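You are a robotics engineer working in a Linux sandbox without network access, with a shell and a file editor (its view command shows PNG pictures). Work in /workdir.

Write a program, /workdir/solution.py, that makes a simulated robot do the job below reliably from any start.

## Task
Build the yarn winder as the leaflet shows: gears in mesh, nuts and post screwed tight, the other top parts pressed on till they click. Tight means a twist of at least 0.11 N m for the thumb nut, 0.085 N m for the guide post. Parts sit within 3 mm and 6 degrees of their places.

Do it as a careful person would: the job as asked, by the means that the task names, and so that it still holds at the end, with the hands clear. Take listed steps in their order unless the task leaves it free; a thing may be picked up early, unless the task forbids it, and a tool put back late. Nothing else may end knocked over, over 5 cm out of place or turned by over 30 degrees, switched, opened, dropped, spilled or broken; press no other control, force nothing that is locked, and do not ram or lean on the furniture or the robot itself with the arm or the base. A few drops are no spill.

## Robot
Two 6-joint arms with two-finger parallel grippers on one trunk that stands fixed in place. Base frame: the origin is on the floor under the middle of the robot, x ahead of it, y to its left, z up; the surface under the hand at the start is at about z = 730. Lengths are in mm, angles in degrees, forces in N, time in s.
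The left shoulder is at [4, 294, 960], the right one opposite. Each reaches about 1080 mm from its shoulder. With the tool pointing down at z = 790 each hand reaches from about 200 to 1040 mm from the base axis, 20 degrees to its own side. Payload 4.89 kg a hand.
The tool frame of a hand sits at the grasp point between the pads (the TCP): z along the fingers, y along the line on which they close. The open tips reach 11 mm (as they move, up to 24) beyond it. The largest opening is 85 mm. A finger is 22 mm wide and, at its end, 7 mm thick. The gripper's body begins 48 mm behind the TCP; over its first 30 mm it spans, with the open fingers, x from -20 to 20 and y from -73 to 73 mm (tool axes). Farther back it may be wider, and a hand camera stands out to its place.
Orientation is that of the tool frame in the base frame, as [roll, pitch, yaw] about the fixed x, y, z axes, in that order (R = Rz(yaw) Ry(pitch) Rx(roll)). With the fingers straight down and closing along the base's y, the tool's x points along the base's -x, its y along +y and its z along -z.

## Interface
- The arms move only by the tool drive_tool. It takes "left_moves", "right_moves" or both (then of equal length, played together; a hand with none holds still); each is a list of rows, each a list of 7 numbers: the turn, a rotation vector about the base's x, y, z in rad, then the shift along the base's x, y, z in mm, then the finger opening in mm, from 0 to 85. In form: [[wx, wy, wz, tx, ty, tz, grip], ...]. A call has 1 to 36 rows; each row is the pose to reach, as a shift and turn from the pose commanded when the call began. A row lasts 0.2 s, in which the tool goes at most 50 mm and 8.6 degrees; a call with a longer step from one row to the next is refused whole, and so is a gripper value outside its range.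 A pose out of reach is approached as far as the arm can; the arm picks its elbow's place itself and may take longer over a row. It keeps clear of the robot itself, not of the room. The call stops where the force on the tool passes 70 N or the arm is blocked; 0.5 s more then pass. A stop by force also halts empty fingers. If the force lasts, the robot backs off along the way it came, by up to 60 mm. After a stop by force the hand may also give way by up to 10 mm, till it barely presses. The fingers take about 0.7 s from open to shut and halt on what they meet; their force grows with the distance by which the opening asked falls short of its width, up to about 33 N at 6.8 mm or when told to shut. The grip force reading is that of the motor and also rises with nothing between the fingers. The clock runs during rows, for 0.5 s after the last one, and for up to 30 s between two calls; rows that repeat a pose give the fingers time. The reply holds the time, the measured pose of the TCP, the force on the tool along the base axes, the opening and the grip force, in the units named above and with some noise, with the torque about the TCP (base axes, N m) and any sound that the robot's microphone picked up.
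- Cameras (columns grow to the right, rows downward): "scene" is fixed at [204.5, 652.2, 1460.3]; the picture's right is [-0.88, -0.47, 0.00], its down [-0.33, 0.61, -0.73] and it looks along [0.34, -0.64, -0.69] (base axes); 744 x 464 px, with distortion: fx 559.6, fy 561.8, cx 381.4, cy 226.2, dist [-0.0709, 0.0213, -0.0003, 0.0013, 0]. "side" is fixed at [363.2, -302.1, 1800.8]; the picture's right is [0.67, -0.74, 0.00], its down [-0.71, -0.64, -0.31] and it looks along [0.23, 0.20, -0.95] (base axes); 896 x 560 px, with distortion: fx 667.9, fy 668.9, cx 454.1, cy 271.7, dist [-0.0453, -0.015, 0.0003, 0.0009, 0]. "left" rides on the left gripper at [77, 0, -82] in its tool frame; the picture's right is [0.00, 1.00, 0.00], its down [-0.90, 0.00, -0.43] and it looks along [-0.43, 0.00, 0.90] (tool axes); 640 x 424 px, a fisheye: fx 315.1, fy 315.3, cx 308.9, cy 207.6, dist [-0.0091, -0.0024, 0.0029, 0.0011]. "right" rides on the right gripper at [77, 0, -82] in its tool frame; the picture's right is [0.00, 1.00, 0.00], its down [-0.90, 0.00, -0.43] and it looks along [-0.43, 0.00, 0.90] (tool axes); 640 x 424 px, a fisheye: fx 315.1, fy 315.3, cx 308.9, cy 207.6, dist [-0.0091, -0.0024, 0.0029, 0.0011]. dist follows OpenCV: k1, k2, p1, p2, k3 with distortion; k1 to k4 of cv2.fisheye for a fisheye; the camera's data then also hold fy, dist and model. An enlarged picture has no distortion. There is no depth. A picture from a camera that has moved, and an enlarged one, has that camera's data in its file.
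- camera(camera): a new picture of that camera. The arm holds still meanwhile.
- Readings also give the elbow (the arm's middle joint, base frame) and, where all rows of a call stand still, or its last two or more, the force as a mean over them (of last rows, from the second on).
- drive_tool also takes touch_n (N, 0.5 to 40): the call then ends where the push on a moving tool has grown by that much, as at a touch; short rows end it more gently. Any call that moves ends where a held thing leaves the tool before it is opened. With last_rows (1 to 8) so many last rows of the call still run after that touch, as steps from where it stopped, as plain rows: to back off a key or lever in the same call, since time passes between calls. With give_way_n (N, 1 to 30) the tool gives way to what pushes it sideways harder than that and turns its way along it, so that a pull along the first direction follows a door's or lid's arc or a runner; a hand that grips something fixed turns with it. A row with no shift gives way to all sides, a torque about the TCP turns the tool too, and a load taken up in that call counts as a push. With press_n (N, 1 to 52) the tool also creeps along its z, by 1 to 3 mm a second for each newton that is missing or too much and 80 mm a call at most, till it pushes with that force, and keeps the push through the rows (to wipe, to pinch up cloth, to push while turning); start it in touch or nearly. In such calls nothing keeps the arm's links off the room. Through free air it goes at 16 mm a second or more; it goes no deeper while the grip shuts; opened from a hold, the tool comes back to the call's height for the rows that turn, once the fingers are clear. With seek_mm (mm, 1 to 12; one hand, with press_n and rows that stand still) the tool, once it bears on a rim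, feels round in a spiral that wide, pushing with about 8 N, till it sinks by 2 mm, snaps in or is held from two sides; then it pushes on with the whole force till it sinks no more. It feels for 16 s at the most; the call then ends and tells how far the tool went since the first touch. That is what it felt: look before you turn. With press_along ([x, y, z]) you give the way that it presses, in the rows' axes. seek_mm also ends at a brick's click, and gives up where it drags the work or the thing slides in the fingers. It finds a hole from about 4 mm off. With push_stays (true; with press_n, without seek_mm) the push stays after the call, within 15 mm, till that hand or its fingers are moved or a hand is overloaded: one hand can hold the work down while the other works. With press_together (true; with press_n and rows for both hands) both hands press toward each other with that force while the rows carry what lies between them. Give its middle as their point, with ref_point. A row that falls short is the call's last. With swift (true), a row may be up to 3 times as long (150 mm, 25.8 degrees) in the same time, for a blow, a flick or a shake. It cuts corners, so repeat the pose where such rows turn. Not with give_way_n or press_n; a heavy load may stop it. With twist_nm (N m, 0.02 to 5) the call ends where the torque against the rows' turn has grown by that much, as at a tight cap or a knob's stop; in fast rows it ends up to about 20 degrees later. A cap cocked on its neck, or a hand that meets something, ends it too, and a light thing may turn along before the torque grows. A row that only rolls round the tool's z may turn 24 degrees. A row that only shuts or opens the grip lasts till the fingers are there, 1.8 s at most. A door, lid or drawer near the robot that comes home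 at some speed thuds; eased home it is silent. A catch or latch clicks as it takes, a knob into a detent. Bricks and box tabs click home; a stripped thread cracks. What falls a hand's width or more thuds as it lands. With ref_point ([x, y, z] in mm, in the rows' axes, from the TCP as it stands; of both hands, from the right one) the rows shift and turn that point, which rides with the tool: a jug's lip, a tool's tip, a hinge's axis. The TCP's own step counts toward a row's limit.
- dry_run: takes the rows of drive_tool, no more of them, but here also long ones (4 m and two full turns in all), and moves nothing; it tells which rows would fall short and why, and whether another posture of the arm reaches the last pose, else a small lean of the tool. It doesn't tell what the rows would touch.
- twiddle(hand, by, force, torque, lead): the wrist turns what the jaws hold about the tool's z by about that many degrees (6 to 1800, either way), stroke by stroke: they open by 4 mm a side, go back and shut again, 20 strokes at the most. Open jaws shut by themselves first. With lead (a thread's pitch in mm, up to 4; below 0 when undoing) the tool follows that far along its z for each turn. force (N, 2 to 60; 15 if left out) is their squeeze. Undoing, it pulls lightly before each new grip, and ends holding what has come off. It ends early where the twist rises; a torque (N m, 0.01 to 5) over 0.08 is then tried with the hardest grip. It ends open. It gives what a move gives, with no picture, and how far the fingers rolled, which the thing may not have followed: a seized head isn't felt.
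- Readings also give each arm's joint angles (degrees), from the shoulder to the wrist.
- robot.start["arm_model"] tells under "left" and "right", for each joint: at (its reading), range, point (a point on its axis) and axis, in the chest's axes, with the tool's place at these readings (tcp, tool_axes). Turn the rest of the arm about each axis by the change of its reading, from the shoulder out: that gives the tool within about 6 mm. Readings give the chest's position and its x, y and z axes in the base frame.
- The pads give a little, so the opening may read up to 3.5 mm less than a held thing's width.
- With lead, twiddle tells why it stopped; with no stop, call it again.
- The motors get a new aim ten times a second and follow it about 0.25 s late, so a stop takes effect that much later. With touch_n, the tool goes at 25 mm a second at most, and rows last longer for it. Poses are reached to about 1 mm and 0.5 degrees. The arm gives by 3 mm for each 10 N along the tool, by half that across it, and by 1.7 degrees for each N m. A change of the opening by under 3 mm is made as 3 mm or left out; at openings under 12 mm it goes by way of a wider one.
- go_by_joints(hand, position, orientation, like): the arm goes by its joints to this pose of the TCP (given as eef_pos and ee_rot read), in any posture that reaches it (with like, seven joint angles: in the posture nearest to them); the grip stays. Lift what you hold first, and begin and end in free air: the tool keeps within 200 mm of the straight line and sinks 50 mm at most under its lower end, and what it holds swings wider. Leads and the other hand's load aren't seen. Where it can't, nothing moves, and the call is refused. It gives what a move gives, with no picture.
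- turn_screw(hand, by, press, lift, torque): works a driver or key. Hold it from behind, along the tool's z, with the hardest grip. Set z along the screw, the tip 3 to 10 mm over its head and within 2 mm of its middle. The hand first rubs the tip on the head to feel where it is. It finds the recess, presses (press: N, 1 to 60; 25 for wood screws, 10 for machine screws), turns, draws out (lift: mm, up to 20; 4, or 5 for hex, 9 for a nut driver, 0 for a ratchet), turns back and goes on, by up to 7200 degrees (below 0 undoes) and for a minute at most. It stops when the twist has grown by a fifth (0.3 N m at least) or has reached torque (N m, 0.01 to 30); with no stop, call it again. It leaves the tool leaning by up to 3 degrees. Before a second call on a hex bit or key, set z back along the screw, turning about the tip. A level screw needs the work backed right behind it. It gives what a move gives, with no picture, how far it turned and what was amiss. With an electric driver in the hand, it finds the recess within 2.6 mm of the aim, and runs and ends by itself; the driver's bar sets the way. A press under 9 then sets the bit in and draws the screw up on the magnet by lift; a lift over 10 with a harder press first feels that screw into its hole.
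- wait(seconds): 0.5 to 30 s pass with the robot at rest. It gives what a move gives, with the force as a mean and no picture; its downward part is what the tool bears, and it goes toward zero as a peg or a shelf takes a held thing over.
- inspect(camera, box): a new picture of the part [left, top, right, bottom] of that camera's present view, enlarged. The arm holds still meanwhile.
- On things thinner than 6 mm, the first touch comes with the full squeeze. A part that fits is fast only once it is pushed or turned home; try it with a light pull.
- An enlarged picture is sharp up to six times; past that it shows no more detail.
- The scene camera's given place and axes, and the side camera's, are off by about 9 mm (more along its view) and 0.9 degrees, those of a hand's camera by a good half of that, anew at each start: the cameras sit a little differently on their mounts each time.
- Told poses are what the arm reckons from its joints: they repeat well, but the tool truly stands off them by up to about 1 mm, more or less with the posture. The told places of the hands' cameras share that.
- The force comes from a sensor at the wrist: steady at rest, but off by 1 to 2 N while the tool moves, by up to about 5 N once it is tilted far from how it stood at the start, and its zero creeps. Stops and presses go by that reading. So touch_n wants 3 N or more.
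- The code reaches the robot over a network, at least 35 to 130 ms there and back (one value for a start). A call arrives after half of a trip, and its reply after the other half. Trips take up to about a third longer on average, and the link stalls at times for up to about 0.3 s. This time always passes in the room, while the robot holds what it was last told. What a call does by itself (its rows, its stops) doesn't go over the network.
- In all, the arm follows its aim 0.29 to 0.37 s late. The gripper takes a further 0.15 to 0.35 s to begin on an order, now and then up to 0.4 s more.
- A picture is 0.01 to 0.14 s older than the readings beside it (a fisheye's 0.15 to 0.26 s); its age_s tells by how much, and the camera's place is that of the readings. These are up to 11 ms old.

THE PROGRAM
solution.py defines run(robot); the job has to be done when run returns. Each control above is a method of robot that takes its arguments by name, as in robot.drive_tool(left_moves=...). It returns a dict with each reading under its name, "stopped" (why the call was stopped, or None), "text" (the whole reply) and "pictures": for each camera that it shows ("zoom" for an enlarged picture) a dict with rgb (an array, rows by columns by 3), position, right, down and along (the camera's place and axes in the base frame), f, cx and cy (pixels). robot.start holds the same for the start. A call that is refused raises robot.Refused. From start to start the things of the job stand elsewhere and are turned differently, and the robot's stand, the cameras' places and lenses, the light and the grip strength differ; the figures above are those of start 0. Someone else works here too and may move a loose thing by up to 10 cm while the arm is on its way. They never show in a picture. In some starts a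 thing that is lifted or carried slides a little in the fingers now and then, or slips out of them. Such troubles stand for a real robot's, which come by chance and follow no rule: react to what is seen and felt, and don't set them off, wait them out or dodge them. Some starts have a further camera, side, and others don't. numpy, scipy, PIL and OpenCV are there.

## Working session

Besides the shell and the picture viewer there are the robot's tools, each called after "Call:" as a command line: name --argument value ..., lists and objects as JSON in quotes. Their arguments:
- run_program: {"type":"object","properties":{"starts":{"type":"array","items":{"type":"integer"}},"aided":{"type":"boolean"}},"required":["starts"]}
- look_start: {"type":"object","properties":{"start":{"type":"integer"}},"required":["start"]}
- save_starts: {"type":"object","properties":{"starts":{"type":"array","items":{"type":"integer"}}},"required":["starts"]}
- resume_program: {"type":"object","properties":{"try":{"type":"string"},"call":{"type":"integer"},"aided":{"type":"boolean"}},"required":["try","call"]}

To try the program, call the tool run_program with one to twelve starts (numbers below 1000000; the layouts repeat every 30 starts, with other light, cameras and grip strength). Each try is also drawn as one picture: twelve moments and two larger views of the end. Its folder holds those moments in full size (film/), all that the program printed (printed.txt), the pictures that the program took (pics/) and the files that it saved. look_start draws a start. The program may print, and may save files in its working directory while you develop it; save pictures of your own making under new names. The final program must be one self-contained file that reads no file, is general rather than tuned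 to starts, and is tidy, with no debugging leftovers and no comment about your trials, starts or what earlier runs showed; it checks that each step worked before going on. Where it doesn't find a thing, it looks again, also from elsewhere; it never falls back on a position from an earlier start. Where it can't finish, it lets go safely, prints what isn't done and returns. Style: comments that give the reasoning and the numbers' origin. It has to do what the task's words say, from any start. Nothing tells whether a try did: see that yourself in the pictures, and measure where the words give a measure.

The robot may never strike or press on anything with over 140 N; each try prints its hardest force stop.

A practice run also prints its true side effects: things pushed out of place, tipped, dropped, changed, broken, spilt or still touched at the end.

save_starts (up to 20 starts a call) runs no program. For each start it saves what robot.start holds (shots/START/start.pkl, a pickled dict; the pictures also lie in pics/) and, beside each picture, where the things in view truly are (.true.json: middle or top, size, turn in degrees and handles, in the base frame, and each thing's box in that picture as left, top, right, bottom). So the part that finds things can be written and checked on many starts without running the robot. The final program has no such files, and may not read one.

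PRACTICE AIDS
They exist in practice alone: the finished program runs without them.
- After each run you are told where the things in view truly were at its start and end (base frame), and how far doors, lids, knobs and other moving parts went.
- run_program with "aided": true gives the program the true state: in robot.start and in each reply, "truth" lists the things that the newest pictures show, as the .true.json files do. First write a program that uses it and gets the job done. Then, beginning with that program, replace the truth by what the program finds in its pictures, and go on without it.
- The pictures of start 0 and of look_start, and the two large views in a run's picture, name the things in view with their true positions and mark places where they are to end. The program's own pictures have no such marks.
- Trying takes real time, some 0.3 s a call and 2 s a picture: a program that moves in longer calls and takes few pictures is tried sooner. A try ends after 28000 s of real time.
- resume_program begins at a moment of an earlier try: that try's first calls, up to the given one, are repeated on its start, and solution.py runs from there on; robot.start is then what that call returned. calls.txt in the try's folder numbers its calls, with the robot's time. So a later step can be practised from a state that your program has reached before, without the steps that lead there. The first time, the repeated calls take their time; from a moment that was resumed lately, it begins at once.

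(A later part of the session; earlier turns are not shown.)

```bash
cd /workdir; wc -l dev/src/*; cat dev/build.sh; cat dev/rep.py
```

```text
   104 dev/src/10_geom.py
   210 dev/src/20_shapes.py
   163 dev/src/30_vision.py
   219 dev/src/40_arm.py
    97 dev/src/50_calib.py
   409 dev/src/60_survey.py
   192 dev/src/70_plan.py
   631 dev/src/80_build.py
  2025 total
#!/bin/bash
# usage: build.sh [extra files]
cd /workdir; cat dev/src/[0-8]*.py "$@" > solution.py; python3 -m py_compile solution.py
def rep(name,*pairs):
    p='/workdir/dev/src/'+name
    s=open(p).read()
    for a,b in zip(pairs[::2],pairs[1::2]):
        if isinstance(a,tuple):
            i=s.index(a[0]); j=s.index(a[1],i) if a[1] else len(s); s=s[:i]+b+s[j:]
        else:
            assert a in s,('missing',a); assert s.count(a)==1,('many',a); s=s.replace(a,b)
    open(p,'w').write(s)
```

```bash
cd /workdir; cat dev/src/10_geom* dev/src/20_shapes* dev/src/30_vision*
```

```text
import collections
import contextlib
import copy
import functools
import itertools

import cv2
import numpy as np
from scipy.ndimage import gaussian_filter, maximum_filter
from scipy.optimize import least_squares
from scipy.spatial.distance import cdist
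from scipy.spatial.transform import Rotation

# ---------------------------------------------------------------------------------------------
# Geometry. Lengths are in mm, angles in degrees, and all is in the robot's base frame.
# ---------------------------------------------------------------------------------------------
X, Y, Z = np.eye(3)
DOWN = np.diag([-1.0, 1.0, -1.0])       # tool axes with the fingers straight down


def spin(vector):
    """Rotation matrix of a rotation vector in rad."""
    return cv2.Rodrigues(np.asarray(vector, float))[0]


def turn(axis, degrees):
    return spin(np.radians(degrees) * np.asarray(axis, float))


def unit(v):
    return v / np.maximum(np.linalg.norm(v, axis=-1, keepdims=True), 1e-9)


def heading(v):
    return float(np.degrees(np.arctan2(v[1], v[0])))


def bearing(degrees):
    return np.array([np.cos(np.radians(degrees)), np.sin(np.radians(degrees)), 0.0])


def wrap(degrees, period=360.0):
    return (degrees + period / 2) % period - period / 2


def angle_between(a, b):
    return float(np.degrees(np.arctan2(np.linalg.norm(np.cross(a, b)), np.dot(a, b))))


def swing(a, b):
    """Rotation vector of the shortest turn from direction a to direction b."""
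    return unit(np.cross(a, b)) * np.radians(angle_between(a, b))


class Pose:
    """A frame: its origin p and its axes as the columns of R."""

    def __init__(self, p, R=None):
        self.p = np.array(p, float)
        self.R = np.eye(3) if R is None else R

    def __matmul__(self, other):
        if isinstance(other, Pose):
            return Pose(self.p + self.R @ other.p, self.R @ other.R)
        return self.p + np.asarray(other, float) @ self.R.T

    def __add__(self, shift):
        return Pose(self.p + shift, self.R)

    def inv(self):
        return Pose(-self.p @ self.R, self.R.T)

    def turned(self, R, about=None):
        """This frame turned by R (base axes) about a point, by default its own origin."""
        about = self.p if about is None else about
        return Pose(about + R @ (self.p - about), R @ self.R)

    @property
    def axis(self):
        return self.R[:, 2]


def block(pose, low, high, rounded=0.0):
    """The box from low to high in the frame `pose`, its upright edges rounded, as one row."""
    low, high = np.array(low, float), np.array(high, float)
    return np.r_[pose @ ((low + high) / 2), pose.R.ravel(), (high - low) / 2, rounded]


def column(pose, radius, low, high):
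    return block(pose, [-radius, -radius, low], [radius, radius, high], radius)


def behind(points, eye, blocks, margin):
    """Which points the blocks, grown by the margin, hide from the eye."""
    hidden = np.zeros(points.shape[:-1], bool)
    for row in blocks:
        R, half = row[3:12].reshape(3, 3), row[12:15] + margin
        start, ray = (eye - row[:3]) @ R, (points - eye) @ R + 1e-9
        a, b = (-half - start) / ray, (half - start) / ray
        enter, leave = np.minimum(a, b).max(-1), np.maximum(a, b).min(-1)
        hidden |= (enter < leave) & (enter < 1) & (leave > 0)
    return hidden


# ---------------------------------------------------------------------------------------------
# The hand
# ---------------------------------------------------------------------------------------------
# The camera's nominal frame in the tool frame (right, down, along), from the robot's data sheet.
CAMERA = Pose([77, 0, -82], turn(Y, -25.5) @ turn(Z, 90))


def fingertip(opening):
    """How far the tips reach beyond the TCP: they swing on 57 mm links, from 11 (open) to 24."""
    return np.sqrt(57 ** 2 - (opening / 2 - 6) ** 2) - 33.2


# ---------------------------------------------------------------------------------------------
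# Shapes
# ---------------------------------------------------------------------------------------------
def circle(radius, height, spacing):
    a = np.linspace(0, 2 * np.pi, max(16, int(2 * np.pi * radius / spacing)), endpoint=False)
    out = np.stack([np.cos(a), np.sin(a), 0 * a], 1)
    return out * radius + height * Z, np.cross(Z, out)


def line(a, b, spacing):
    a, b = np.asarray(a, float), np.asarray(b, float)
    n = max(1, int(np.linalg.norm(b - a) / spacing))
    return a + (np.arange(n)[:, None] + 0.5) / n * (b - a), np.tile(unit(b - a), (n, 1))


def joined(curves):
    return np.vstack([c[0] for c in curves]), np.vstack([c[1] for c in curves])


class Turned:
    """A solid of revolution about z, from z = 0 up; `profile` lists (radius, height) outside.

    `rims` are the circles that show as edges, `extra` any further curves."""
    period = 360        # the turn after which its look repeats; 360 stands for a round one

    def __init__(self, profile, rims, spacing=1.5, extra=()):
        self.radii, self.heights = np.array(profile, float).T
        self.height, self.radius = self.heights[-1], self.radii.max()
        self.middle = self.height / 2 * Z
        self.spacing = spacing
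        self.fixed = joined([circle(r, h, spacing) for r, h in rims] + list(extra))

    def radius_at(self, height):
        return np.interp(height, self.heights + 1e-6 * np.arange(len(self.heights)), self.radii, 0, 0)

    def blocks(self, points, eye):
        """Whether the solid lies between each point and the eye (both in its own frame)."""
        path = points[:, None] + unit(eye - points)[:, None] * np.geomspace(0.4, 120, 36)[:, None]
        inside = np.hypot(path[..., 0], path[..., 1]) < self.radius_at(path[..., 2]) - 0.1
        return inside.any(1)

    def contour(self, eye):
        curves = [self.fixed]
        away, toward = np.hypot(eye[0], eye[1]), heading(eye)
        for r0, h0, r1, h1 in zip(self.radii, self.heights, self.radii[1:], self.heights[1:]):
            if h1 - h0 >= self.spacing and r0 > 0:
                # The two lines along which the eye's rays graze this cone.
                cosine = (r0 + (r1 - r0) * (eye[2] - h0) / (h1 - h0)) / max(away, 1e-6)
                for side in (-1, 1) if abs(cosine) < 1 else ():
                    out = bearing(toward + side * np.degrees(np.arccos(cosine)))
                    curves.append(line(r0 * out + h0 * Z, r1 * out + h1 * Z, self.spacing))
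        points, tangents = joined(curves)
        seen = ~self.blocks(points, eye)
        return points[seen], tangents[seen]


def moved(curve, pose):
    return pose @ curve[0], curve[1] @ pose.R.T


class Gear(Turned):
    """A module-3 spur gear, 10 mm thick, with a tooth on its x axis and a hub on top."""

    def __init__(self, teeth, hub, rims, extra=()):
        self.period, pitch = 360 / teeth, 1.5 * teeth
        flank = np.array([[pitch - 4.5, 2.5, 10], [pitch - 0.1, 2.05, 10], [pitch + 2.3, 0.85, 10]])
        corners = np.vstack([flank * [1, -1, 1], flank[::-1]])
        outline = np.vstack([corners @ turn(Z, 360 * k / teeth).T for k in range(teeth)])
        edges = [line(a, b, 1.5) for a, b in zip(outline, np.roll(outline, -1, 0))]
        super().__init__([(pitch - 4.6, 0), (pitch - 4.6, 10)] + hub, rims, extra=edges + list(extra))
        self.radius = pitch + 2.5

    def contour(self, eye):
        points, tangents = super().contour(eye)
        above = points[:, 2] > 9.9          # lower down the teeth break up the outline
        return points[above], tangents[above]


class Eye(Turned):
    """A cap with a ring of round wire on top; the ring is open along the x axis."""
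    period = 180

    def __init__(self, profile, rims, height, ring, wire):
        super().__init__(profile, rims, 1.0)
        self.wire, self.core = wire, moved(circle(ring, 0, 0.8), Pose(height * Z, turn(Y, 90)))

    def contour(self, eye):
        core, tangents = self.core
        aside = self.wire * unit(np.cross(tangents, eye - core))
        wire, tangents = np.vstack([core + aside, core - aside]), np.vstack([tangents, tangents])
        seen = ~self.blocks(wire, eye)
        return joined([super().contour(eye), (wire[seen], tangents[seen])])


class Plate:
    """Edges that are all taken to be in view: the flat things that the parts lie beside."""

    def __init__(self, curves):
        self.fixed, self.middle = joined(curves), np.zeros(3)

    def contour(self, eye):
        return self.fixed


def polygon(corners, spacing):
    return [line(a, b, spacing) for a, b in zip(corners, np.roll(corners, -1, 0))]


class Kind:
    """A kind of part. Its frame has z along its bore, and z = 0 at the face that goes on first.

    colour: its log_colour less the table's.
    grip: width of the jaws and height of the fingertips on it for a hold from above.
    side: the height on it for a hold while it lies on its side.
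    rest: tilt of its axis and height of its middle while it lies so.
    even: it is the same either way up."""

    def __init__(self, name, shape, colour, grip, side=None, rest=None, even=False, count=1):
        self.name, self.shape, self.colour, self.count = name, shape, np.array(colour), count
        self.grip, self.side, self.rest, self.even = grip, side, rest, even
        self.height, self.radius, self.period = shape.height, shape.radius, shape.period
        # A few stacked cylinders (radius, low, high) that enclose it.
        self.bulk = []
        for low in np.arange(0, self.height):
            radius = self.radius if isinstance(shape, Gear) and low < 10 else shape.radius_at(low + 0.5)
            radius = max(radius, 9.3) if shape.radii[-1] == 0 else radius       # the eye's ring
            if self.bulk and abs(radius - self.bulk[-1][0]) < 4.2:
                self.bulk[-1] = max(radius, self.bulk[-1][0]), self.bulk[-1][1], low + 1
            else:
                self.bulk.append((radius, low, low + 1))
        self.surface = np.vstack([circle(radius, height, 9)[0] for radius, low, high in self.bulk
                                  for height in np.linspace(low, high, 2 + int((high - low) / 15))])

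    def lies(self, pose):
        return bool(self.rest) and abs(pose.axis[2]) < 0.7


# The kit's measures were taken from calibrated close-ups of the parts, to about 0.1 mm.
CRANK = np.array([30.5, 0, 0])          # where the crank pin stands on the large gear
CRANK_PIN = Turned([(4, 10), (4, 28.3), (2.6, 30)], [(4, 10), (4, 28.3), (2.6, 30)], 0.7)
WHITE, BLACK = (0.28, 0.1, 0.03), (-0.8, 0.07, 0.08)
SPACER = Kind("spacer", Turned([(10.5, 0), (11, 0.5), (11, 9.5), (10.5, 10)],
                               [(11, 0.5), (11, 9.5), (4.3, 9.5), (4.85, 10), (4.3, 0.5)], 1.0),
              WHITE, (22, 2), 5, (90, 11), even=True, count=3)
NUT = Kind("thumb nut", Turned([(8, 0), (8, 2.5), (12, 2.5), (12, 12.5), (11.5, 13)],
                               [(7.8, 0), (12, 2.8), (11.55, 13), (3.3, 12.4), (3.9, 13)], 1.0),
           (-0.22, 0.27, -0.61), (24, 7), 7.5, (90, 12), count=3)
COLLAR = Plate([circle(7.8, 13, 0.7)])          # shows on top of a nut that stands on its head
SMALL = Kind("small gear", Gear(12, [(12, 10), (12, 39.5), (11.5, 40), (8, 40), (8, 47.8), (6.3, 50)],
                                [(12, 10), (12, 39.5), (8, 47.8), (6.3, 50), (4.85, 50)]),
             (-0.72, -0.28, 0.46), (24, 21), 28, (107, 16.5))
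MIDDLE = Kind("middle gear", Gear(18, [(13, 10), (13, 21.5), (12.5, 22)],
                                  [(13, 10), (13, 21.5), (4.3, 21.5), (4.85, 22)]), (-0.31, 0.35, -0.9), (26, 12.5))
LARGE = Kind("large gear", Gear(30, [(14, 10), (14, 21.5), (13.5, 22)],
                                [(14, 10), (14, 21.5), (4.3, 21.5), (4.85, 22)],
                                [moved(circle(r, h, 0.7), Pose(CRANK)) for r, h in ((2.6, 30), (4, 28.3))]),
             (-0.53, 0.9, 0.02), (28, 12.5))
PLATTER = Kind("platter", Turned([(41, 0), (41, 4), (17.9, 4), (17.9, 14.4), (16.3, 16)],
                                 [(41, 0), (41, 4), (17.9, 4), (17.9, 14.4), (16.3, 16), (8.85, 16)], 2.0),
               BLACK, (35.8, 5.5))
POST = Kind("guide post", Turned([(10.5, 0), (11, 0.5), (11, 16), (9, 24), (9, 70.3), (8.3, 71), (4, 71),
                                  (4, 79), (2.4, 81)], [(11, 0.5), (11, 16), (8.9, 70.5), (2.4, 81)]),
            (-0.08, 0.27, -0.23), (18, 40), 42, (92.1, 10.1))
SPOOL = Kind("tension spool", Turned([(11.4, 0), (12, 0.6), (12, 6), (8, 11), (8, 19), (12, 24), (12, 29.4),
                                      (11.4, 30)],
                                     [(12, 0.6), (12, 6), (8, 11), (8, 19), (12, 24), (12, 29.4), (3.4, 0),
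                                      (3.4, 30)], 1.0),
             (-0.54, -0.41, -0.24), (24, 3), 13.7, (90, 12), even=True)
EYE = Kind("guide eye", Eye([(8.5, 0), (9, 0.5), (9, 16.5), (7.5, 18), (0, 18), (0, 35)],
                            [(9, 0.5), (8.7, 17.0)], 25.5, 8, 1.5),
           BLACK, (18, 4), 6.8, (98, 8.4))       # gripped low, or the pads pinch the wider ring
HANDLE = Kind("crank handle", Turned([(8.5, 0), (9, 0.5), (9, 21.5), (11.6, 34), (11.6, 48), (7, 54)],
                                     [(9, 0.5), (9, 21.5), (7, 54)]),
              (0.12, 0.2, -0.15), (23.2, 29), 39, (85.6, 11.0))
CONE = Kind("winding cone", Turned([(24.5, 0), (25, 1), (17.7, 83), (19.6, 86), (19.6, 88.5), (18.3, 90)],
                                   [(25, 0.5), (18.5, 0), (19.2, 89.3)], 2.5),
            WHITE, (39.2, 61), 55, (93.6, 22.3))
KINDS = [SPACER, NUT, SMALL, MIDDLE, LARGE, PLATTER, POST, SPOOL, EYE, HANDLE, CONE]

# The winder's base. Its frame lies on its top face amid the four screws, y along the row of axles.
BASE_THICK = 20.0
BASE_LOW, BASE_HIGH = np.array([-64.0, -122.0]), np.array([64.0, 175.0])
SCREWS = np.array([[x, y, 0] for x in (-53, 53) for y in (-111.55, 111.55)])
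SCREW = Turned([(4.75, 0), (3.9, 1.2)], [(4.75, 0), (3.9, 1.2)], 0.6)
PINS = {"right axle": np.array([0, -58.6, 43.5]), "middle axle": np.array([0, 14.35, 43.5]),    # their tips
        "tall axle": np.array([0, 60.15, 77.8]), "front stud": np.array([-30, 148.55, 12.8]),
        "rear pin": np.array([35, 148.55, 23.0]), "crank pin": np.array([0, -89.1, 40.0])}
BASE = Plate(polygon(np.array([[-64, -122, 0], [64, -122, 0], [64, 175, 0], [-64, 175, 0]]), 4.0)
             + [moved(circle(4.75, 0, 1.2), Pose(s)) for s in SCREWS])

# The leaflet's stand: a board that leans back by 30 degrees, on a flat foot behind it. Its frame
# lies on the table at the middle of the board's lower edge.
BOARD_WIDE, BOARD_LONG, FOOT_DEEP = 420.0, 303.0, 193.0
BOARD = Pose([0, 0, 3], turn(Y, 30))
LEAFLET = Plate([moved(c, BOARD) for c in polygon(
    np.array([[0, -1, 0], [0, 1, 0], [0, 1, 1], [0, -1, 1]]) * [1, BOARD_WIDE / 2, BOARD_LONG], 5.0)])


# ---------------------------------------------------------------------------------------------
# Seeing: a known shape is placed so that its contour falls on the edges in a picture.
# ---------------------------------------------------------------------------------------------
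def log_colour(rgb):
    """Brightness, redness and blueness as logarithms, so that light and colour cast only add."""
    r, g, b = np.moveaxis(np.log(np.asarray(rgb, np.float32) + 12), -1, 0)
    return np.stack([(r + g + b) / 3, r - g, b - g], -1)


def sample(image, uv):
    flat = uv.reshape(len(uv), -1, 2).astype(np.float32)
    out = cv2.remap(image, flat[..., 0], flat[..., 1], cv2.INTER_LINEAR,
                    borderMode=cv2.BORDER_REPLICATE)
    return out.reshape(uv.shape[:-1] + image.shape[2:])


class View:
    """A picture of a hand's camera, with the tool's pose and opening when it was taken."""

    def __init__(self, picture, tool, mount, opening):
        self.pic, self.tool, self.opening = picture, tool, opening
        self.cam = tool @ mount
        self.fisheye = picture.get("model") == "fisheye"
        self.size = np.array(picture["rgb"].shape[1::-1])
        self.colour = log_colour(picture["rgb"])
        # Shadows change the brightness but hardly the hue, so hue counts double for edges.
        self.edges = self.colour * np.float32([1, 2, 2])

    def project(self, points):
        pic = self.pic
        local = (np.asarray(points, float) - self.cam.p) @ self.cam.R
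        xy, depth = local[..., :2], local[..., 2:]
        if self.fisheye:
            angle = np.arctan2(np.linalg.norm(xy, axis=-1, keepdims=True), depth)
            xy = unit(xy) * angle * np.polyval([*pic["dist"][::-1], 1], angle ** 2)
        else:
            xy = xy / np.maximum(depth, 1.0)
        return xy * [pic["f"], pic.get("fy", pic["f"])] + [pic["cx"], pic["cy"]]

    def ray(self, uv):
        pic = self.pic
        xy = (np.asarray(uv, float) - [pic["cx"], pic["cy"]]) / [pic["f"], pic.get("fy", pic["f"])]
        radius = np.linalg.norm(xy, axis=-1, keepdims=True)
        angle = np.arctan(radius)
        if self.fisheye:
            angle = radius / np.polyval([*pic["dist"][::-1], 1], radius ** 2)
        return np.concatenate([unit(xy) * np.sin(angle), np.cos(angle)], -1) @ self.cam.R.T

    def on_plane(self, uv, height):
        ray = self.ray(uv)
        return self.cam.p + ray * (height - self.cam.p[2]) / np.minimum(ray[..., 2:], -1e-3)

    def px_per_mm(self, point):
        side = unit(np.cross(point - self.cam.p, self.cam.R[:, 1]))
        return float(np.linalg.norm(self.project(point + side) - self.project(point)))

    def shows(self, points, margin=1.0):
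        """Which points are inside the picture and not behind the hand's own fingers."""
        uv = self.project(points)
        inside = ((uv > 3) & (uv < self.size - 4)).all(-1)
        inside &= unit(points - self.cam.p) @ self.cam.axis > 0.5   # the image circle ends at 60 degrees
        tip, half = fingertip(self.opening), self.opening / 2
        hand = [block(self.tool, [-20, -45, -103], [20, 45, -48])]
        for pose in (self.tool, self.tool @ Pose([0, 0, 0], turn(Z, 180))):
            hand += [block(pose, [-11, half, tip - 45], [11, half + 13, tip]),
                     block(pose, [-20, half, -100], [20, half + 38, tip - 42])]
        return inside & ~behind(points, self.cam.p, hand, margin)

    def contour(self, shape, pose, hidden=()):
        """The shape's contour clear of the `hidden` blocks: its points, their pixels and normals."""
        points, tangents = shape.contour(pose.inv() @ self.cam.p)
        world = pose @ points
        keep = self.shows(world) & ~behind(world, self.cam.p, hidden, 0.0)
        uv = self.project(world[keep])
        along = unit(self.project(world[keep] + 0.05 * tangents[keep] @ pose.R.T) - uv)
        return points[keep], uv, along[:, ::-1] * [1, -1]


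EDGE = 0.03         # a step in log colour per pixel that counts as half an edge; grain is far less


def search(view, shape, poses, reach, grain=1.0, hidden=()):
    """Slide each pose up to `reach` over its level plane; gives (score, pose), best first.

    `grain` is the pixel size in mm to which the picture is reduced for this."""
    scale = view.px_per_mm(poses[0].p)
    shrink = min(1.0, 1 / (scale * grain))
    image = cv2.resize(view.edges, None, fx=shrink, fy=shrink, interpolation=cv2.INTER_AREA)
    image = cv2.GaussianBlur(image, (0, 0), 0.7)
    n = int(np.ceil(reach * scale * shrink))
    outlines = [view.contour(shape, pose, hidden)[1:] for pose in poses]
    pixels = [np.rint((uv + 0.5) * shrink - 0.5).astype(int) for uv, _ in outlines]
    if min(len(px) for px in pixels) < 12:
        return [(0.0, poses[0])]
    low, high = np.vstack(pixels).min(0) - n, np.vstack(pixels).max(0) + n + 1
    image = np.pad(image, ((n + 2, n + 2), (n + 2, n + 2), (0, 0)), "edge")
    gy, gx = np.gradient(image[low[1] + n + 2:high[1] + n + 2, low[0] + n + 2:high[0] + n + 2],
                         axis=(0, 1))
    across = np.array([np.linalg.norm(gx * np.cos(a) + gy * np.sin(a), axis=-1)
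                       for a in np.arange(12) * np.pi / 12])
    # An edge counts for the direction that it has, and not for the one across it.
    maps = np.maximum(across - np.roll(across, 6, 0), 0) / (across.max(0) + 2 * EDGE)
    found = []
    for pose, px, (_, normal) in zip(poses, pixels, outlines):
        kinds = np.rint(np.arctan2(normal[:, 1], normal[:, 0]) * 12 / np.pi).astype(int) % 12
        total = sum(maps[k, v - n:v + n + 1, u - n:u + n + 1] for k, (u, v) in zip(kinds, px - low))
        dv, du = np.unravel_index(total.argmax(), total.shape)
        middle = pose @ shape.middle
        moved = view.on_plane(view.project(middle) + np.array([du - n, dv - n]) / shrink, middle[2])
        found.append((float(total.max()) / len(px), pose + (moved - middle)))
    return sorted(found, key=lambda item: -item[0])


def refine(view, shape, pose, freedom, reach=1.5, hidden=()):
    """Least-squares fit of a nearly right pose; gives it and the share of contour that has edges.

    Each row of `freedom` is a motion (shift in mm, turn in rad about the shape's middle) by
    which the pose is uncertain."""
    freedom = np.asarray(freedom, float)
    start, middle = pose, pose @ shape.middle

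    def posed(amounts):
        motion = amounts @ freedom
        return start.turned(spin(motion[3:]), middle) + motion[:3]

    scale = view.px_per_mm(middle)
    image = cv2.GaussianBlur(view.edges, (0, 0), 0.8)
    amounts, support = np.zeros(len(freedom)), 0.0
    finest = max(1.0, 0.15 * scale)
    for width in np.geomspace(max(reach * scale, 1.5 * finest), finest, 6):
        pose = posed(amounts)
        points, uv, normal = view.contour(shape, pose, hidden)
        if len(points) < 12:
            return start, 0.0
        steps = np.arange(-np.ceil(2 * width) - 2, np.ceil(2 * width) + 2.1, 0.5)
        along = normal[:, None, None, ::-1] * [1, -1] * np.linspace(-2, 2, 5)[:, None]
        strip = sample(image, uv[:, None, None] + normal[:, None, None] * steps[:, None, None] + along)
        strip = strip.mean(2)
        slope = np.linalg.norm(strip[:, 2:] - strip[:, :-2], axis=-1)
        before, here, after = slope[:, :-2], slope[:, 1:-1], slope[:, 2:]
        offset = steps[2:-2] + 0.25 * (before - after) / np.minimum(before - 2 * here + after, -1e-6)
        # Every edge near a contour point pulls on it, by its strength and nearness.
        strength = ((here > before) & (here >= after)) * here ** 2 / (here ** 2 + EDGE ** 2)
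        rates = np.stack([((view.project(posed(amounts + 0.01 * e) @ points) - uv) * normal).sum(1)
                          for e in np.eye(len(freedom))], 1) * 100
        # The errors of neighbouring points go together: a contour is worth about ten measurements.
        change, prior = np.zeros(len(freedom)), len(points) / 10 * max(0.15 * scale, 0.3, width / 3) ** 2
        for _ in range(8):
            near = np.exp(-np.minimum(((offset - (rates @ change)[:, None]) / width) ** 2, 50))
            weight = strength * near
            pull = (weight * np.where(strength > 0, offset, 0)).sum(1)
            change = np.linalg.solve(rates.T @ (rates * weight.sum(1)[:, None]) + prior * np.eye(len(change)),
                                     rates.T @ pull - prior * amounts)
        amounts = amounts + change
        support = float(weight.max(1).mean())
    return posed(amounts), support


def motions(shifts=(), turns=()):
    """Rows for refine: shifts as vectors in mm, turns as vectors in degrees."""
    return [[*s, 0, 0, 0] for s in shifts] + [[0, 0, 0, *np.radians(t)] for t in turns]
```

```bash
cd /workdir; cat dev/src/40_arm* dev/src/50_calib*
```

```text
# ---------------------------------------------------------------------------------------------
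# Reach and clearance
# ---------------------------------------------------------------------------------------------
# Link lengths as robot.start["arm_model"] gives them; the left arm mirrors the right one.
SHOULDER, UPPER_ARM, FOREARM, OFFSET, WRIST, HAND = np.array([60.0, 420, 960]), 425, 392, 134, 100, 242


PARK = np.array([380.0, 400, 1080])     # the left hand waits high up before its own shoulder


def robot_body(side):
    """Blocks for the deck that bears the arms, and for the other arm's shoulder and hand while it waits.

    They are 10 to 20 mm larger than the room that dry_run tells an arm to keep out of."""
    return [block(Pose([0, 0, 0]), [-600, -700, 0], [180, 700, 810]),
            block(Pose([0, -side * 360, 0]), [-200, -155, 0], [200, 155, 1500], 90),
            column(Pose(PARK * [1, -side, 1]), 110, -30, 500)]


def posture(side, tool):
    """Roll of the last joint, and balls (x, y, z, radius) that cover the arm, for a tool pose.

    None where a joint would be near its limit or the arm near a stretched or flat posture."""
    origin = SHOULDER * [1, side, 1]
    wrist = tool.p - HAND * tool.axis - origin
    if np.hypot(*wrist[:2]) < 200:
        return None
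    out = bearing(heading(wrist) + side * np.degrees(np.arcsin(OFFSET / np.hypot(*wrist[:2]))))
    across = np.array([-out[1], out[0], 0])
    link = unit(np.cross(tool.axis, across))
    knuckle = wrist - WRIST * link
    r, h = knuckle @ out, knuckle[2]
    bend = np.arccos(np.clip((r * r + h * h - UPPER_ARM ** 2 - FOREARM ** 2) / (2 * UPPER_ARM * FOREARM), -1, 1))
    lift = np.arctan2(r, h) - np.arctan2(FOREARM * np.sin(bend), UPPER_ARM + FOREARM * np.cos(bend))
    roll = np.degrees(np.arctan2(np.cross(link, tool.R[:, 0]) @ tool.axis, -link @ tool.R[:, 0]))
    if not 14 < np.degrees(bend) < 152 or abs(tool.axis @ across) > 0.9 or abs(roll) > 170:
        return None
    elbow = UPPER_ARM * (np.sin(lift) * out + np.cos(lift) * Z)
    end = r * out + h * Z
    links = [(wrist + 60 * tool.axis, wrist - 20 * tool.axis, 42, 3), (wrist, knuckle - 20 * link, 43, 4),
             (knuckle, end + side * 15 * across, 46, 5), (end, elbow, 48, 9), (elbow, elbow, 70, 1)]
    return roll, np.vstack([np.c_[origin + np.linspace(a, b, n), np.full(n, radius)]
                            for a, b, radius, n in links])


@functools.lru_cache
def hand_balls(opening):
    """Balls that cover the gripper and its camera, in the tool frame; the tips as bare points."""
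    tip, half = fingertip(opening), opening / 2
    balls = []
    for side in (-1, 1):
        for x in (-11, -5.5, 0, 5.5, 11):
            for back, thick in ((0, 7), (6, 13), (14, 13), (22, 13), (30, 13), (38, 13)):
                balls += [(x, side * (half + out), tip - back, 0) for out in (0, thick)]
        # The linkage: from the finger's root out to its knee, and on to the knuckle by the palm.
        root, knee = np.array([half + 8, tip - 42]), np.array([half + 25, tip - 48])
        knuckle = np.array([55 + half / 5, -64 - half / 2])
        for y, z in np.vstack([np.linspace(root, knee, 3), np.linspace(knee, knuckle, 6)[1:]]):
            balls += [(x, side * y, z, 8) for x in (-10, 10)]
        balls += [(0, side * 10, -66, 20), (0, side * 22, -82, 22)]
    balls += [(0, 0, z, 40) for z in (-120, -145, -170)]
    balls += [(-43, 0, -102, 27), (52, 0, -114, 13), (81, 0, -100, 23)]
    return np.array(balls, float)


def placed(pose, balls):
    return np.c_[pose @ balls[:, :3], balls[:, 3]]


def clearance(balls, blocks):
    """The least distance between any ball and any block."""
    if not len(blocks):
        return np.inf
    blocks = np.asarray(blocks)
    local = np.einsum("kbi,kij->kbj", balls[:, :3] - blocks[:, None, :3], blocks[:, 3:12].reshape(-1, 3, 3))
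    over = np.abs(local) - blocks[:, None, 12:15]
    rounded = blocks[:, 15:]
    x, y, z = over[..., 0] + rounded, over[..., 1] + rounded, over[..., 2]
    flat = np.hypot(np.maximum(x, 0), np.maximum(y, 0)) + np.minimum(np.maximum(x, y), 0) - rounded
    gap = np.hypot(np.maximum(flat, 0), np.maximum(z, 0)) + np.minimum(np.maximum(flat, z), 0)
    return float((gap - balls[:, 3]).min())


def lean_and_yaw(R):
    lean = swing(-Z, R[:, 2])
    return lean, heading((spin(-lean) @ R @ DOWN)[:, 0])


def upright(R):
    """The same tool axes without their lean."""
    return turn(Z, lean_and_yaw(R)[1]) @ DOWN


def glide(side, start, end, shift, degrees):
    """Poses on the straight way between two, at most so far apart, without the first.

    The wrist can't turn endlessly, so the yaw goes the way round that its last joint allows."""
    (lean0, yaw0), (lean1, yaw1) = lean_and_yaw(start.R), lean_and_yaw(end.R)
    yaw = wrap(yaw1 - yaw0)
    ends = posture(side, start), posture(side, end)
    if all(ends):
        yaw += 360 * round((ends[1][0] - ends[0][0] - yaw) / 360)
    n = int(np.ceil(max(1, np.linalg.norm(end.p - start.p) / shift,
                        (abs(yaw) + np.degrees(np.linalg.norm(lean1 - lean0))) / degrees)))
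    return [Pose(start.p + t * (end.p - start.p),
                 spin(lean0 + t * (lean1 - lean0)) @ turn(Z, yaw0 + t * yaw) @ DOWN)
            for t in np.arange(1, n + 1) / n]


# ---------------------------------------------------------------------------------------------
# An arm
# ---------------------------------------------------------------------------------------------
class Setback(Exception):
    """A step went wrong in a way that another attempt may mend."""


class Failure(Exception):
    """The job can't be finished."""


class Arm:
    def __init__(self, robot, name):
        self.robot, self.name, self.side = robot, name, 1 if name == "left" else -1
        self.mount = CAMERA         # where its camera truly sits, once calibrated
        self.base = None            # the winder's base as this arm reckons it
        self.park = Pose(PARK * [1, self.side, 1], DOWN)
        self.asked = 85.0           # the opening last asked for
        self.held = None            # the Thing in its jaws,
        self.hold = None            # that thing's pose in the tool frame, and
        self.width = None           # the opening read as they had shut on it
        self.sounds = []
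        self.read(robot.start)

    def read(self, reply):
        self.reply = reply
        self.sounds += [reply["heard"]] if reply.get("heard") else []
        angles = reply[self.name + "_ee_rot"]
        self.tool = Pose(reply[self.name + "_eef_pos"],
                         Rotation.from_euler("xyz", angles, degrees=True).as_matrix())
        self.opening = float(np.clip(reply[self.name + "_gripper_width"], 0, 85))
        return reply

    def call(self, control, **arguments):
        try:
            return self.read(getattr(self.robot, control)(**arguments))
        except self.robot.Refused as refusal:
            raise Setback(f"{control} was refused: {refusal}") from None

    @property
    def table(self):
        return self.base.p[2] - BASE_THICK

    @property
    def force(self):
        return np.array(self.reply[self.name + "_wrist_force"])

    def height_over(self, goal):
        """How much higher than this pose the held part is."""
        return (self.tool @ self.hold).p[2] - goal.p[2]

    def drive(self, poses, **options):
        """One call through these poses, which count from where the tool is measured to be."""
        rows = [[*Rotation.from_matrix(pose.R @ self.tool.R.T).as_rotvec(), *(pose.p - self.tool.p),
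                 self.asked] for pose in poses]
        return self.call("drive_tool", **{self.name + "_moves": np.round(rows, 5).tolist()}, **options)

    def move(self, *goals, step=45.0, settle=1, **options):
        """Go through the goals on straight lines; gives why it was stopped, or None."""
        poses = []
        for start, end in zip((self.tool, *goals), goals):
            poses += glide(self.side, start, end, step, 8.0)
        poses += poses[-1:] * settle
        # A call's turn must stay under half a circle to be written as one rotation vector.
        for first in range(0, len(poses), 20):
            part = poses[max(first - 1, 0):first + 20]
            if self.drive(part, **options)["stopped"]:
                break
            if np.linalg.norm(self.tool.p - part[-1].p) > 15 or np.linalg.norm(self.tool.R - part[-1].R) > 0.15:
                raise Setback(f"the {self.name} arm falls short of a pose")
        if not self.held and "left the tool" in (self.reply["stopped"] or ""):
            # What the fingertips only pressed on counts as held, too.
            return self.move(goals[-1], step=step, settle=settle, **options)
        return self.reply["stopped"]

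    def jaws(self, opening):
        self.asked = float(np.clip(opening, 0, 85))
        return self.drive([self.tool] * 2)

    def shut_on(self, width):
        """Grip something this wide as hard as the jaws can; gives whether it is between them.

        The full force takes an order 6.8 mm under the width, and the pads give by up to 3.5 mm."""
        self.jaws(width - 9)
        self.width = self.opening
        return -4.5 < self.opening - width < 2

    def look(self, point=None, radius=None):
        """A whole picture, or one enlarged round a point so that it shows that radius."""
        if point is None:
            picture = self.robot.camera(camera=self.name)["pictures"][self.name]
        else:
            lens = View(self.robot.start["pictures"][self.name], self.tool, self.mount, self.opening)
            half = np.clip(radius * lens.px_per_mm(point), 40, lens.size[1] / 2 - 1)
            centre = np.clip(lens.project(point), half, lens.size - 1 - half)
            box = [int(v) for v in (*(centre - half), *(centre + half))]
            picture = self.robot.inspect(camera=self.name, box=box)["pictures"]["zoom"]
        # The picture's axes come with more digits than the tool's angles do.
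        axes = Rotation.from_matrix(np.column_stack([picture[k] for k in ("right", "down", "along")]))
        return View(picture, Pose(self.tool.p, axes.as_matrix() @ CAMERA.R.T), self.mount, self.opening)


def aimed(point, distance, yaw, pitch=0.0):
    """The tool pose from which the camera has this point in the middle of its picture.

    At pitch 0 the fingers point down; at 25.5 degrees the camera does."""
    R = turn(Z, yaw) @ turn(Y, pitch) @ DOWN
    return Pose(point - R @ (CAMERA.p + distance * CAMERA.axis), R)


# ---------------------------------------------------------------------------------------------
# The base, and the calibration of a hand's camera on it
# ---------------------------------------------------------------------------------------------
TABLE = 730.0       # about; each arm measures it by the base


def top_view(view, height, reach=420, grain=2.0):
    """The picture laid onto a level plane: its points, their colours, and which ones it shows."""
    steps = np.arange(-reach, reach, grain)
    centre = view.cam.p + 100 * unit(view.cam.axis * [1, 1, 0])
    x, y = np.meshgrid(centre[0] + steps, centre[1] + steps, indexing="ij")
    points = np.stack([x, y, np.full_like(x, height)], -1)
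    return points, sample(view.colour, view.project(points)), view.shows(points, 2)


def clipped(colour):
    """Where the picture's green has reached its ceiling, so that the table's hue is lost."""
    return colour[..., 0] - (colour[..., 1] + colour[..., 2]) / 3 > log_colour([246] * 3)[0]


def table_colour(colour):
    """The table is the one wide green thing: take the middle of the greener half of a view."""
    green = -colour[:, 1] - colour[:, 2]
    calm = (np.abs(colour[:, 1] - colour[:, 2]) < 0.3) & ~clipped(colour)
    calm |= calm.sum() < len(calm) / 20
    return np.median(colour[calm & (green >= np.percentile(green[calm], 50))], axis=0)


def find_base(view):
    """The base's pose from one whole picture, or None: a brown oblong with its four screws."""
    points, colour, seen = top_view(view, TABLE + BASE_THICK)
    hue = colour - table_colour(colour[seen])
    brown = seen & (hue[..., 1] > 0.2) & (hue[..., 1] < 0.9) & (hue[..., 0] < -0.2) & (hue[..., 2] > -0.4)
    brown = cv2.morphologyEx(brown.astype(np.uint8), cv2.MORPH_CLOSE, np.ones((3, 3)))
    cover = cv2.blur(cv2.morphologyEx(brown, cv2.MORPH_OPEN, np.ones((9, 9))).astype(np.float32), (151, 67))
    if cover.max() < 0.5:
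        return None
    middle = points[cover > cover.max() - 0.02].mean(0)
    offset = np.r_[(BASE_LOW + BASE_HIGH) / 2, 0]
    poses = [Pose(middle - turn(Z, yaw) @ offset, turn(Z, yaw)) for yaw in np.arange(-12, 12.1, 1.0)]
    score, pose = search(view, BASE, poses, 30, 2.0)[0]
    return pose if score > 0.2 else None


def solve_mount(views, base):
    """The camera's true mount and the base's pose that best explain the screws in all views.

    Gives them with the scatter that is left, in mm, and the number of screws that were used."""
    def unpack(v):
        return CAMERA @ Pose(v[:3], spin(v[3:6])), Pose(v[6:9], spin(v[9] * Z))

    def misses(v):
        mount, base = unpack(v)
        out = []
        for view, screws, pixels, scale in sightings:
            view.cam = view.tool @ mount
            out.append((view.project(base @ screws) - pixels).ravel() / scale)
        # The data sheet's spread for the mount, 5 mm and half a degree, keeps it in bounds.
        return np.concatenate(out + [v[:3] * 0.2 / 5, v[3:6] * 0.2 / 0.01])

    values = np.r_[np.zeros(6), base.p, np.radians(heading(base.R[:, 0]))]
    for rough in (True, False):
        mount, base = unpack(values)
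        sightings = []
        for view in views:
            view.cam = view.tool @ mount
            guess = base
            if rough:
                # An uncalibrated camera sees the base shifted, turned and at a wrong distance.
                along = unit(base.p - view.cam.p)
                guesses = [search(view, BASE, [Pose(base.p + d * along, turn(Z, a) @ base.R)
                                               for a in (-1, 0, 1)], 25, 1.5)[0] for d in (-8, 0, 8)]
                guess = max(guesses, key=lambda item: item[0])[1]
                guess = refine(view, BASE, guess, motions(5 * np.eye(3), np.eye(3)), 2.5)[0]
            found = []
            for screw in SCREWS[view.shows(guess @ SCREWS, 6)]:
                pose = search(view, SCREW, [Pose(guess @ screw)], 2.5 if rough else 1.5, 0.6)[0][1]
                pose, support = refine(view, SCREW, pose, motions([5 * X, 5 * Y]), 0.6)
                if support > 0.3:
                    found.append((screw, view.project(pose.p)))
            if found:
                sightings.append((view, *map(np.array, zip(*found)), view.px_per_mm(base.p)))
        if not sightings:
            return mount, base, np.inf, 0
        fit = least_squares(misses, values, x_scale=[1, 1, 1, 0.01, 0.01, 0.01, 1, 1, 1, 0.01],
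                            loss="cauchy", f_scale=1.0 if rough else 0.3)
        values = fit.x
    left = np.abs(fit.fun[:-6])
    return (*unpack(values), float(1.48 * np.median(left)), int((left < 0.8).sum() // 2))


# Yaw, pitch, distance and sideways shift of the calibrating views: turns about two axes tell the
# camera's place, near and far its tilt, and the shifts its roll from the base's yaw.
CALIBRATION = [(0, 20, 380, 110), (0, 10, 330, -110), (0, 0, 255, 0), (80, 18, 300, 30), (110, 0, 280, -30),
               (0, -18, 290, 0), (-110, 0, 280, 30), (-80, 18, 300, -30)]
```

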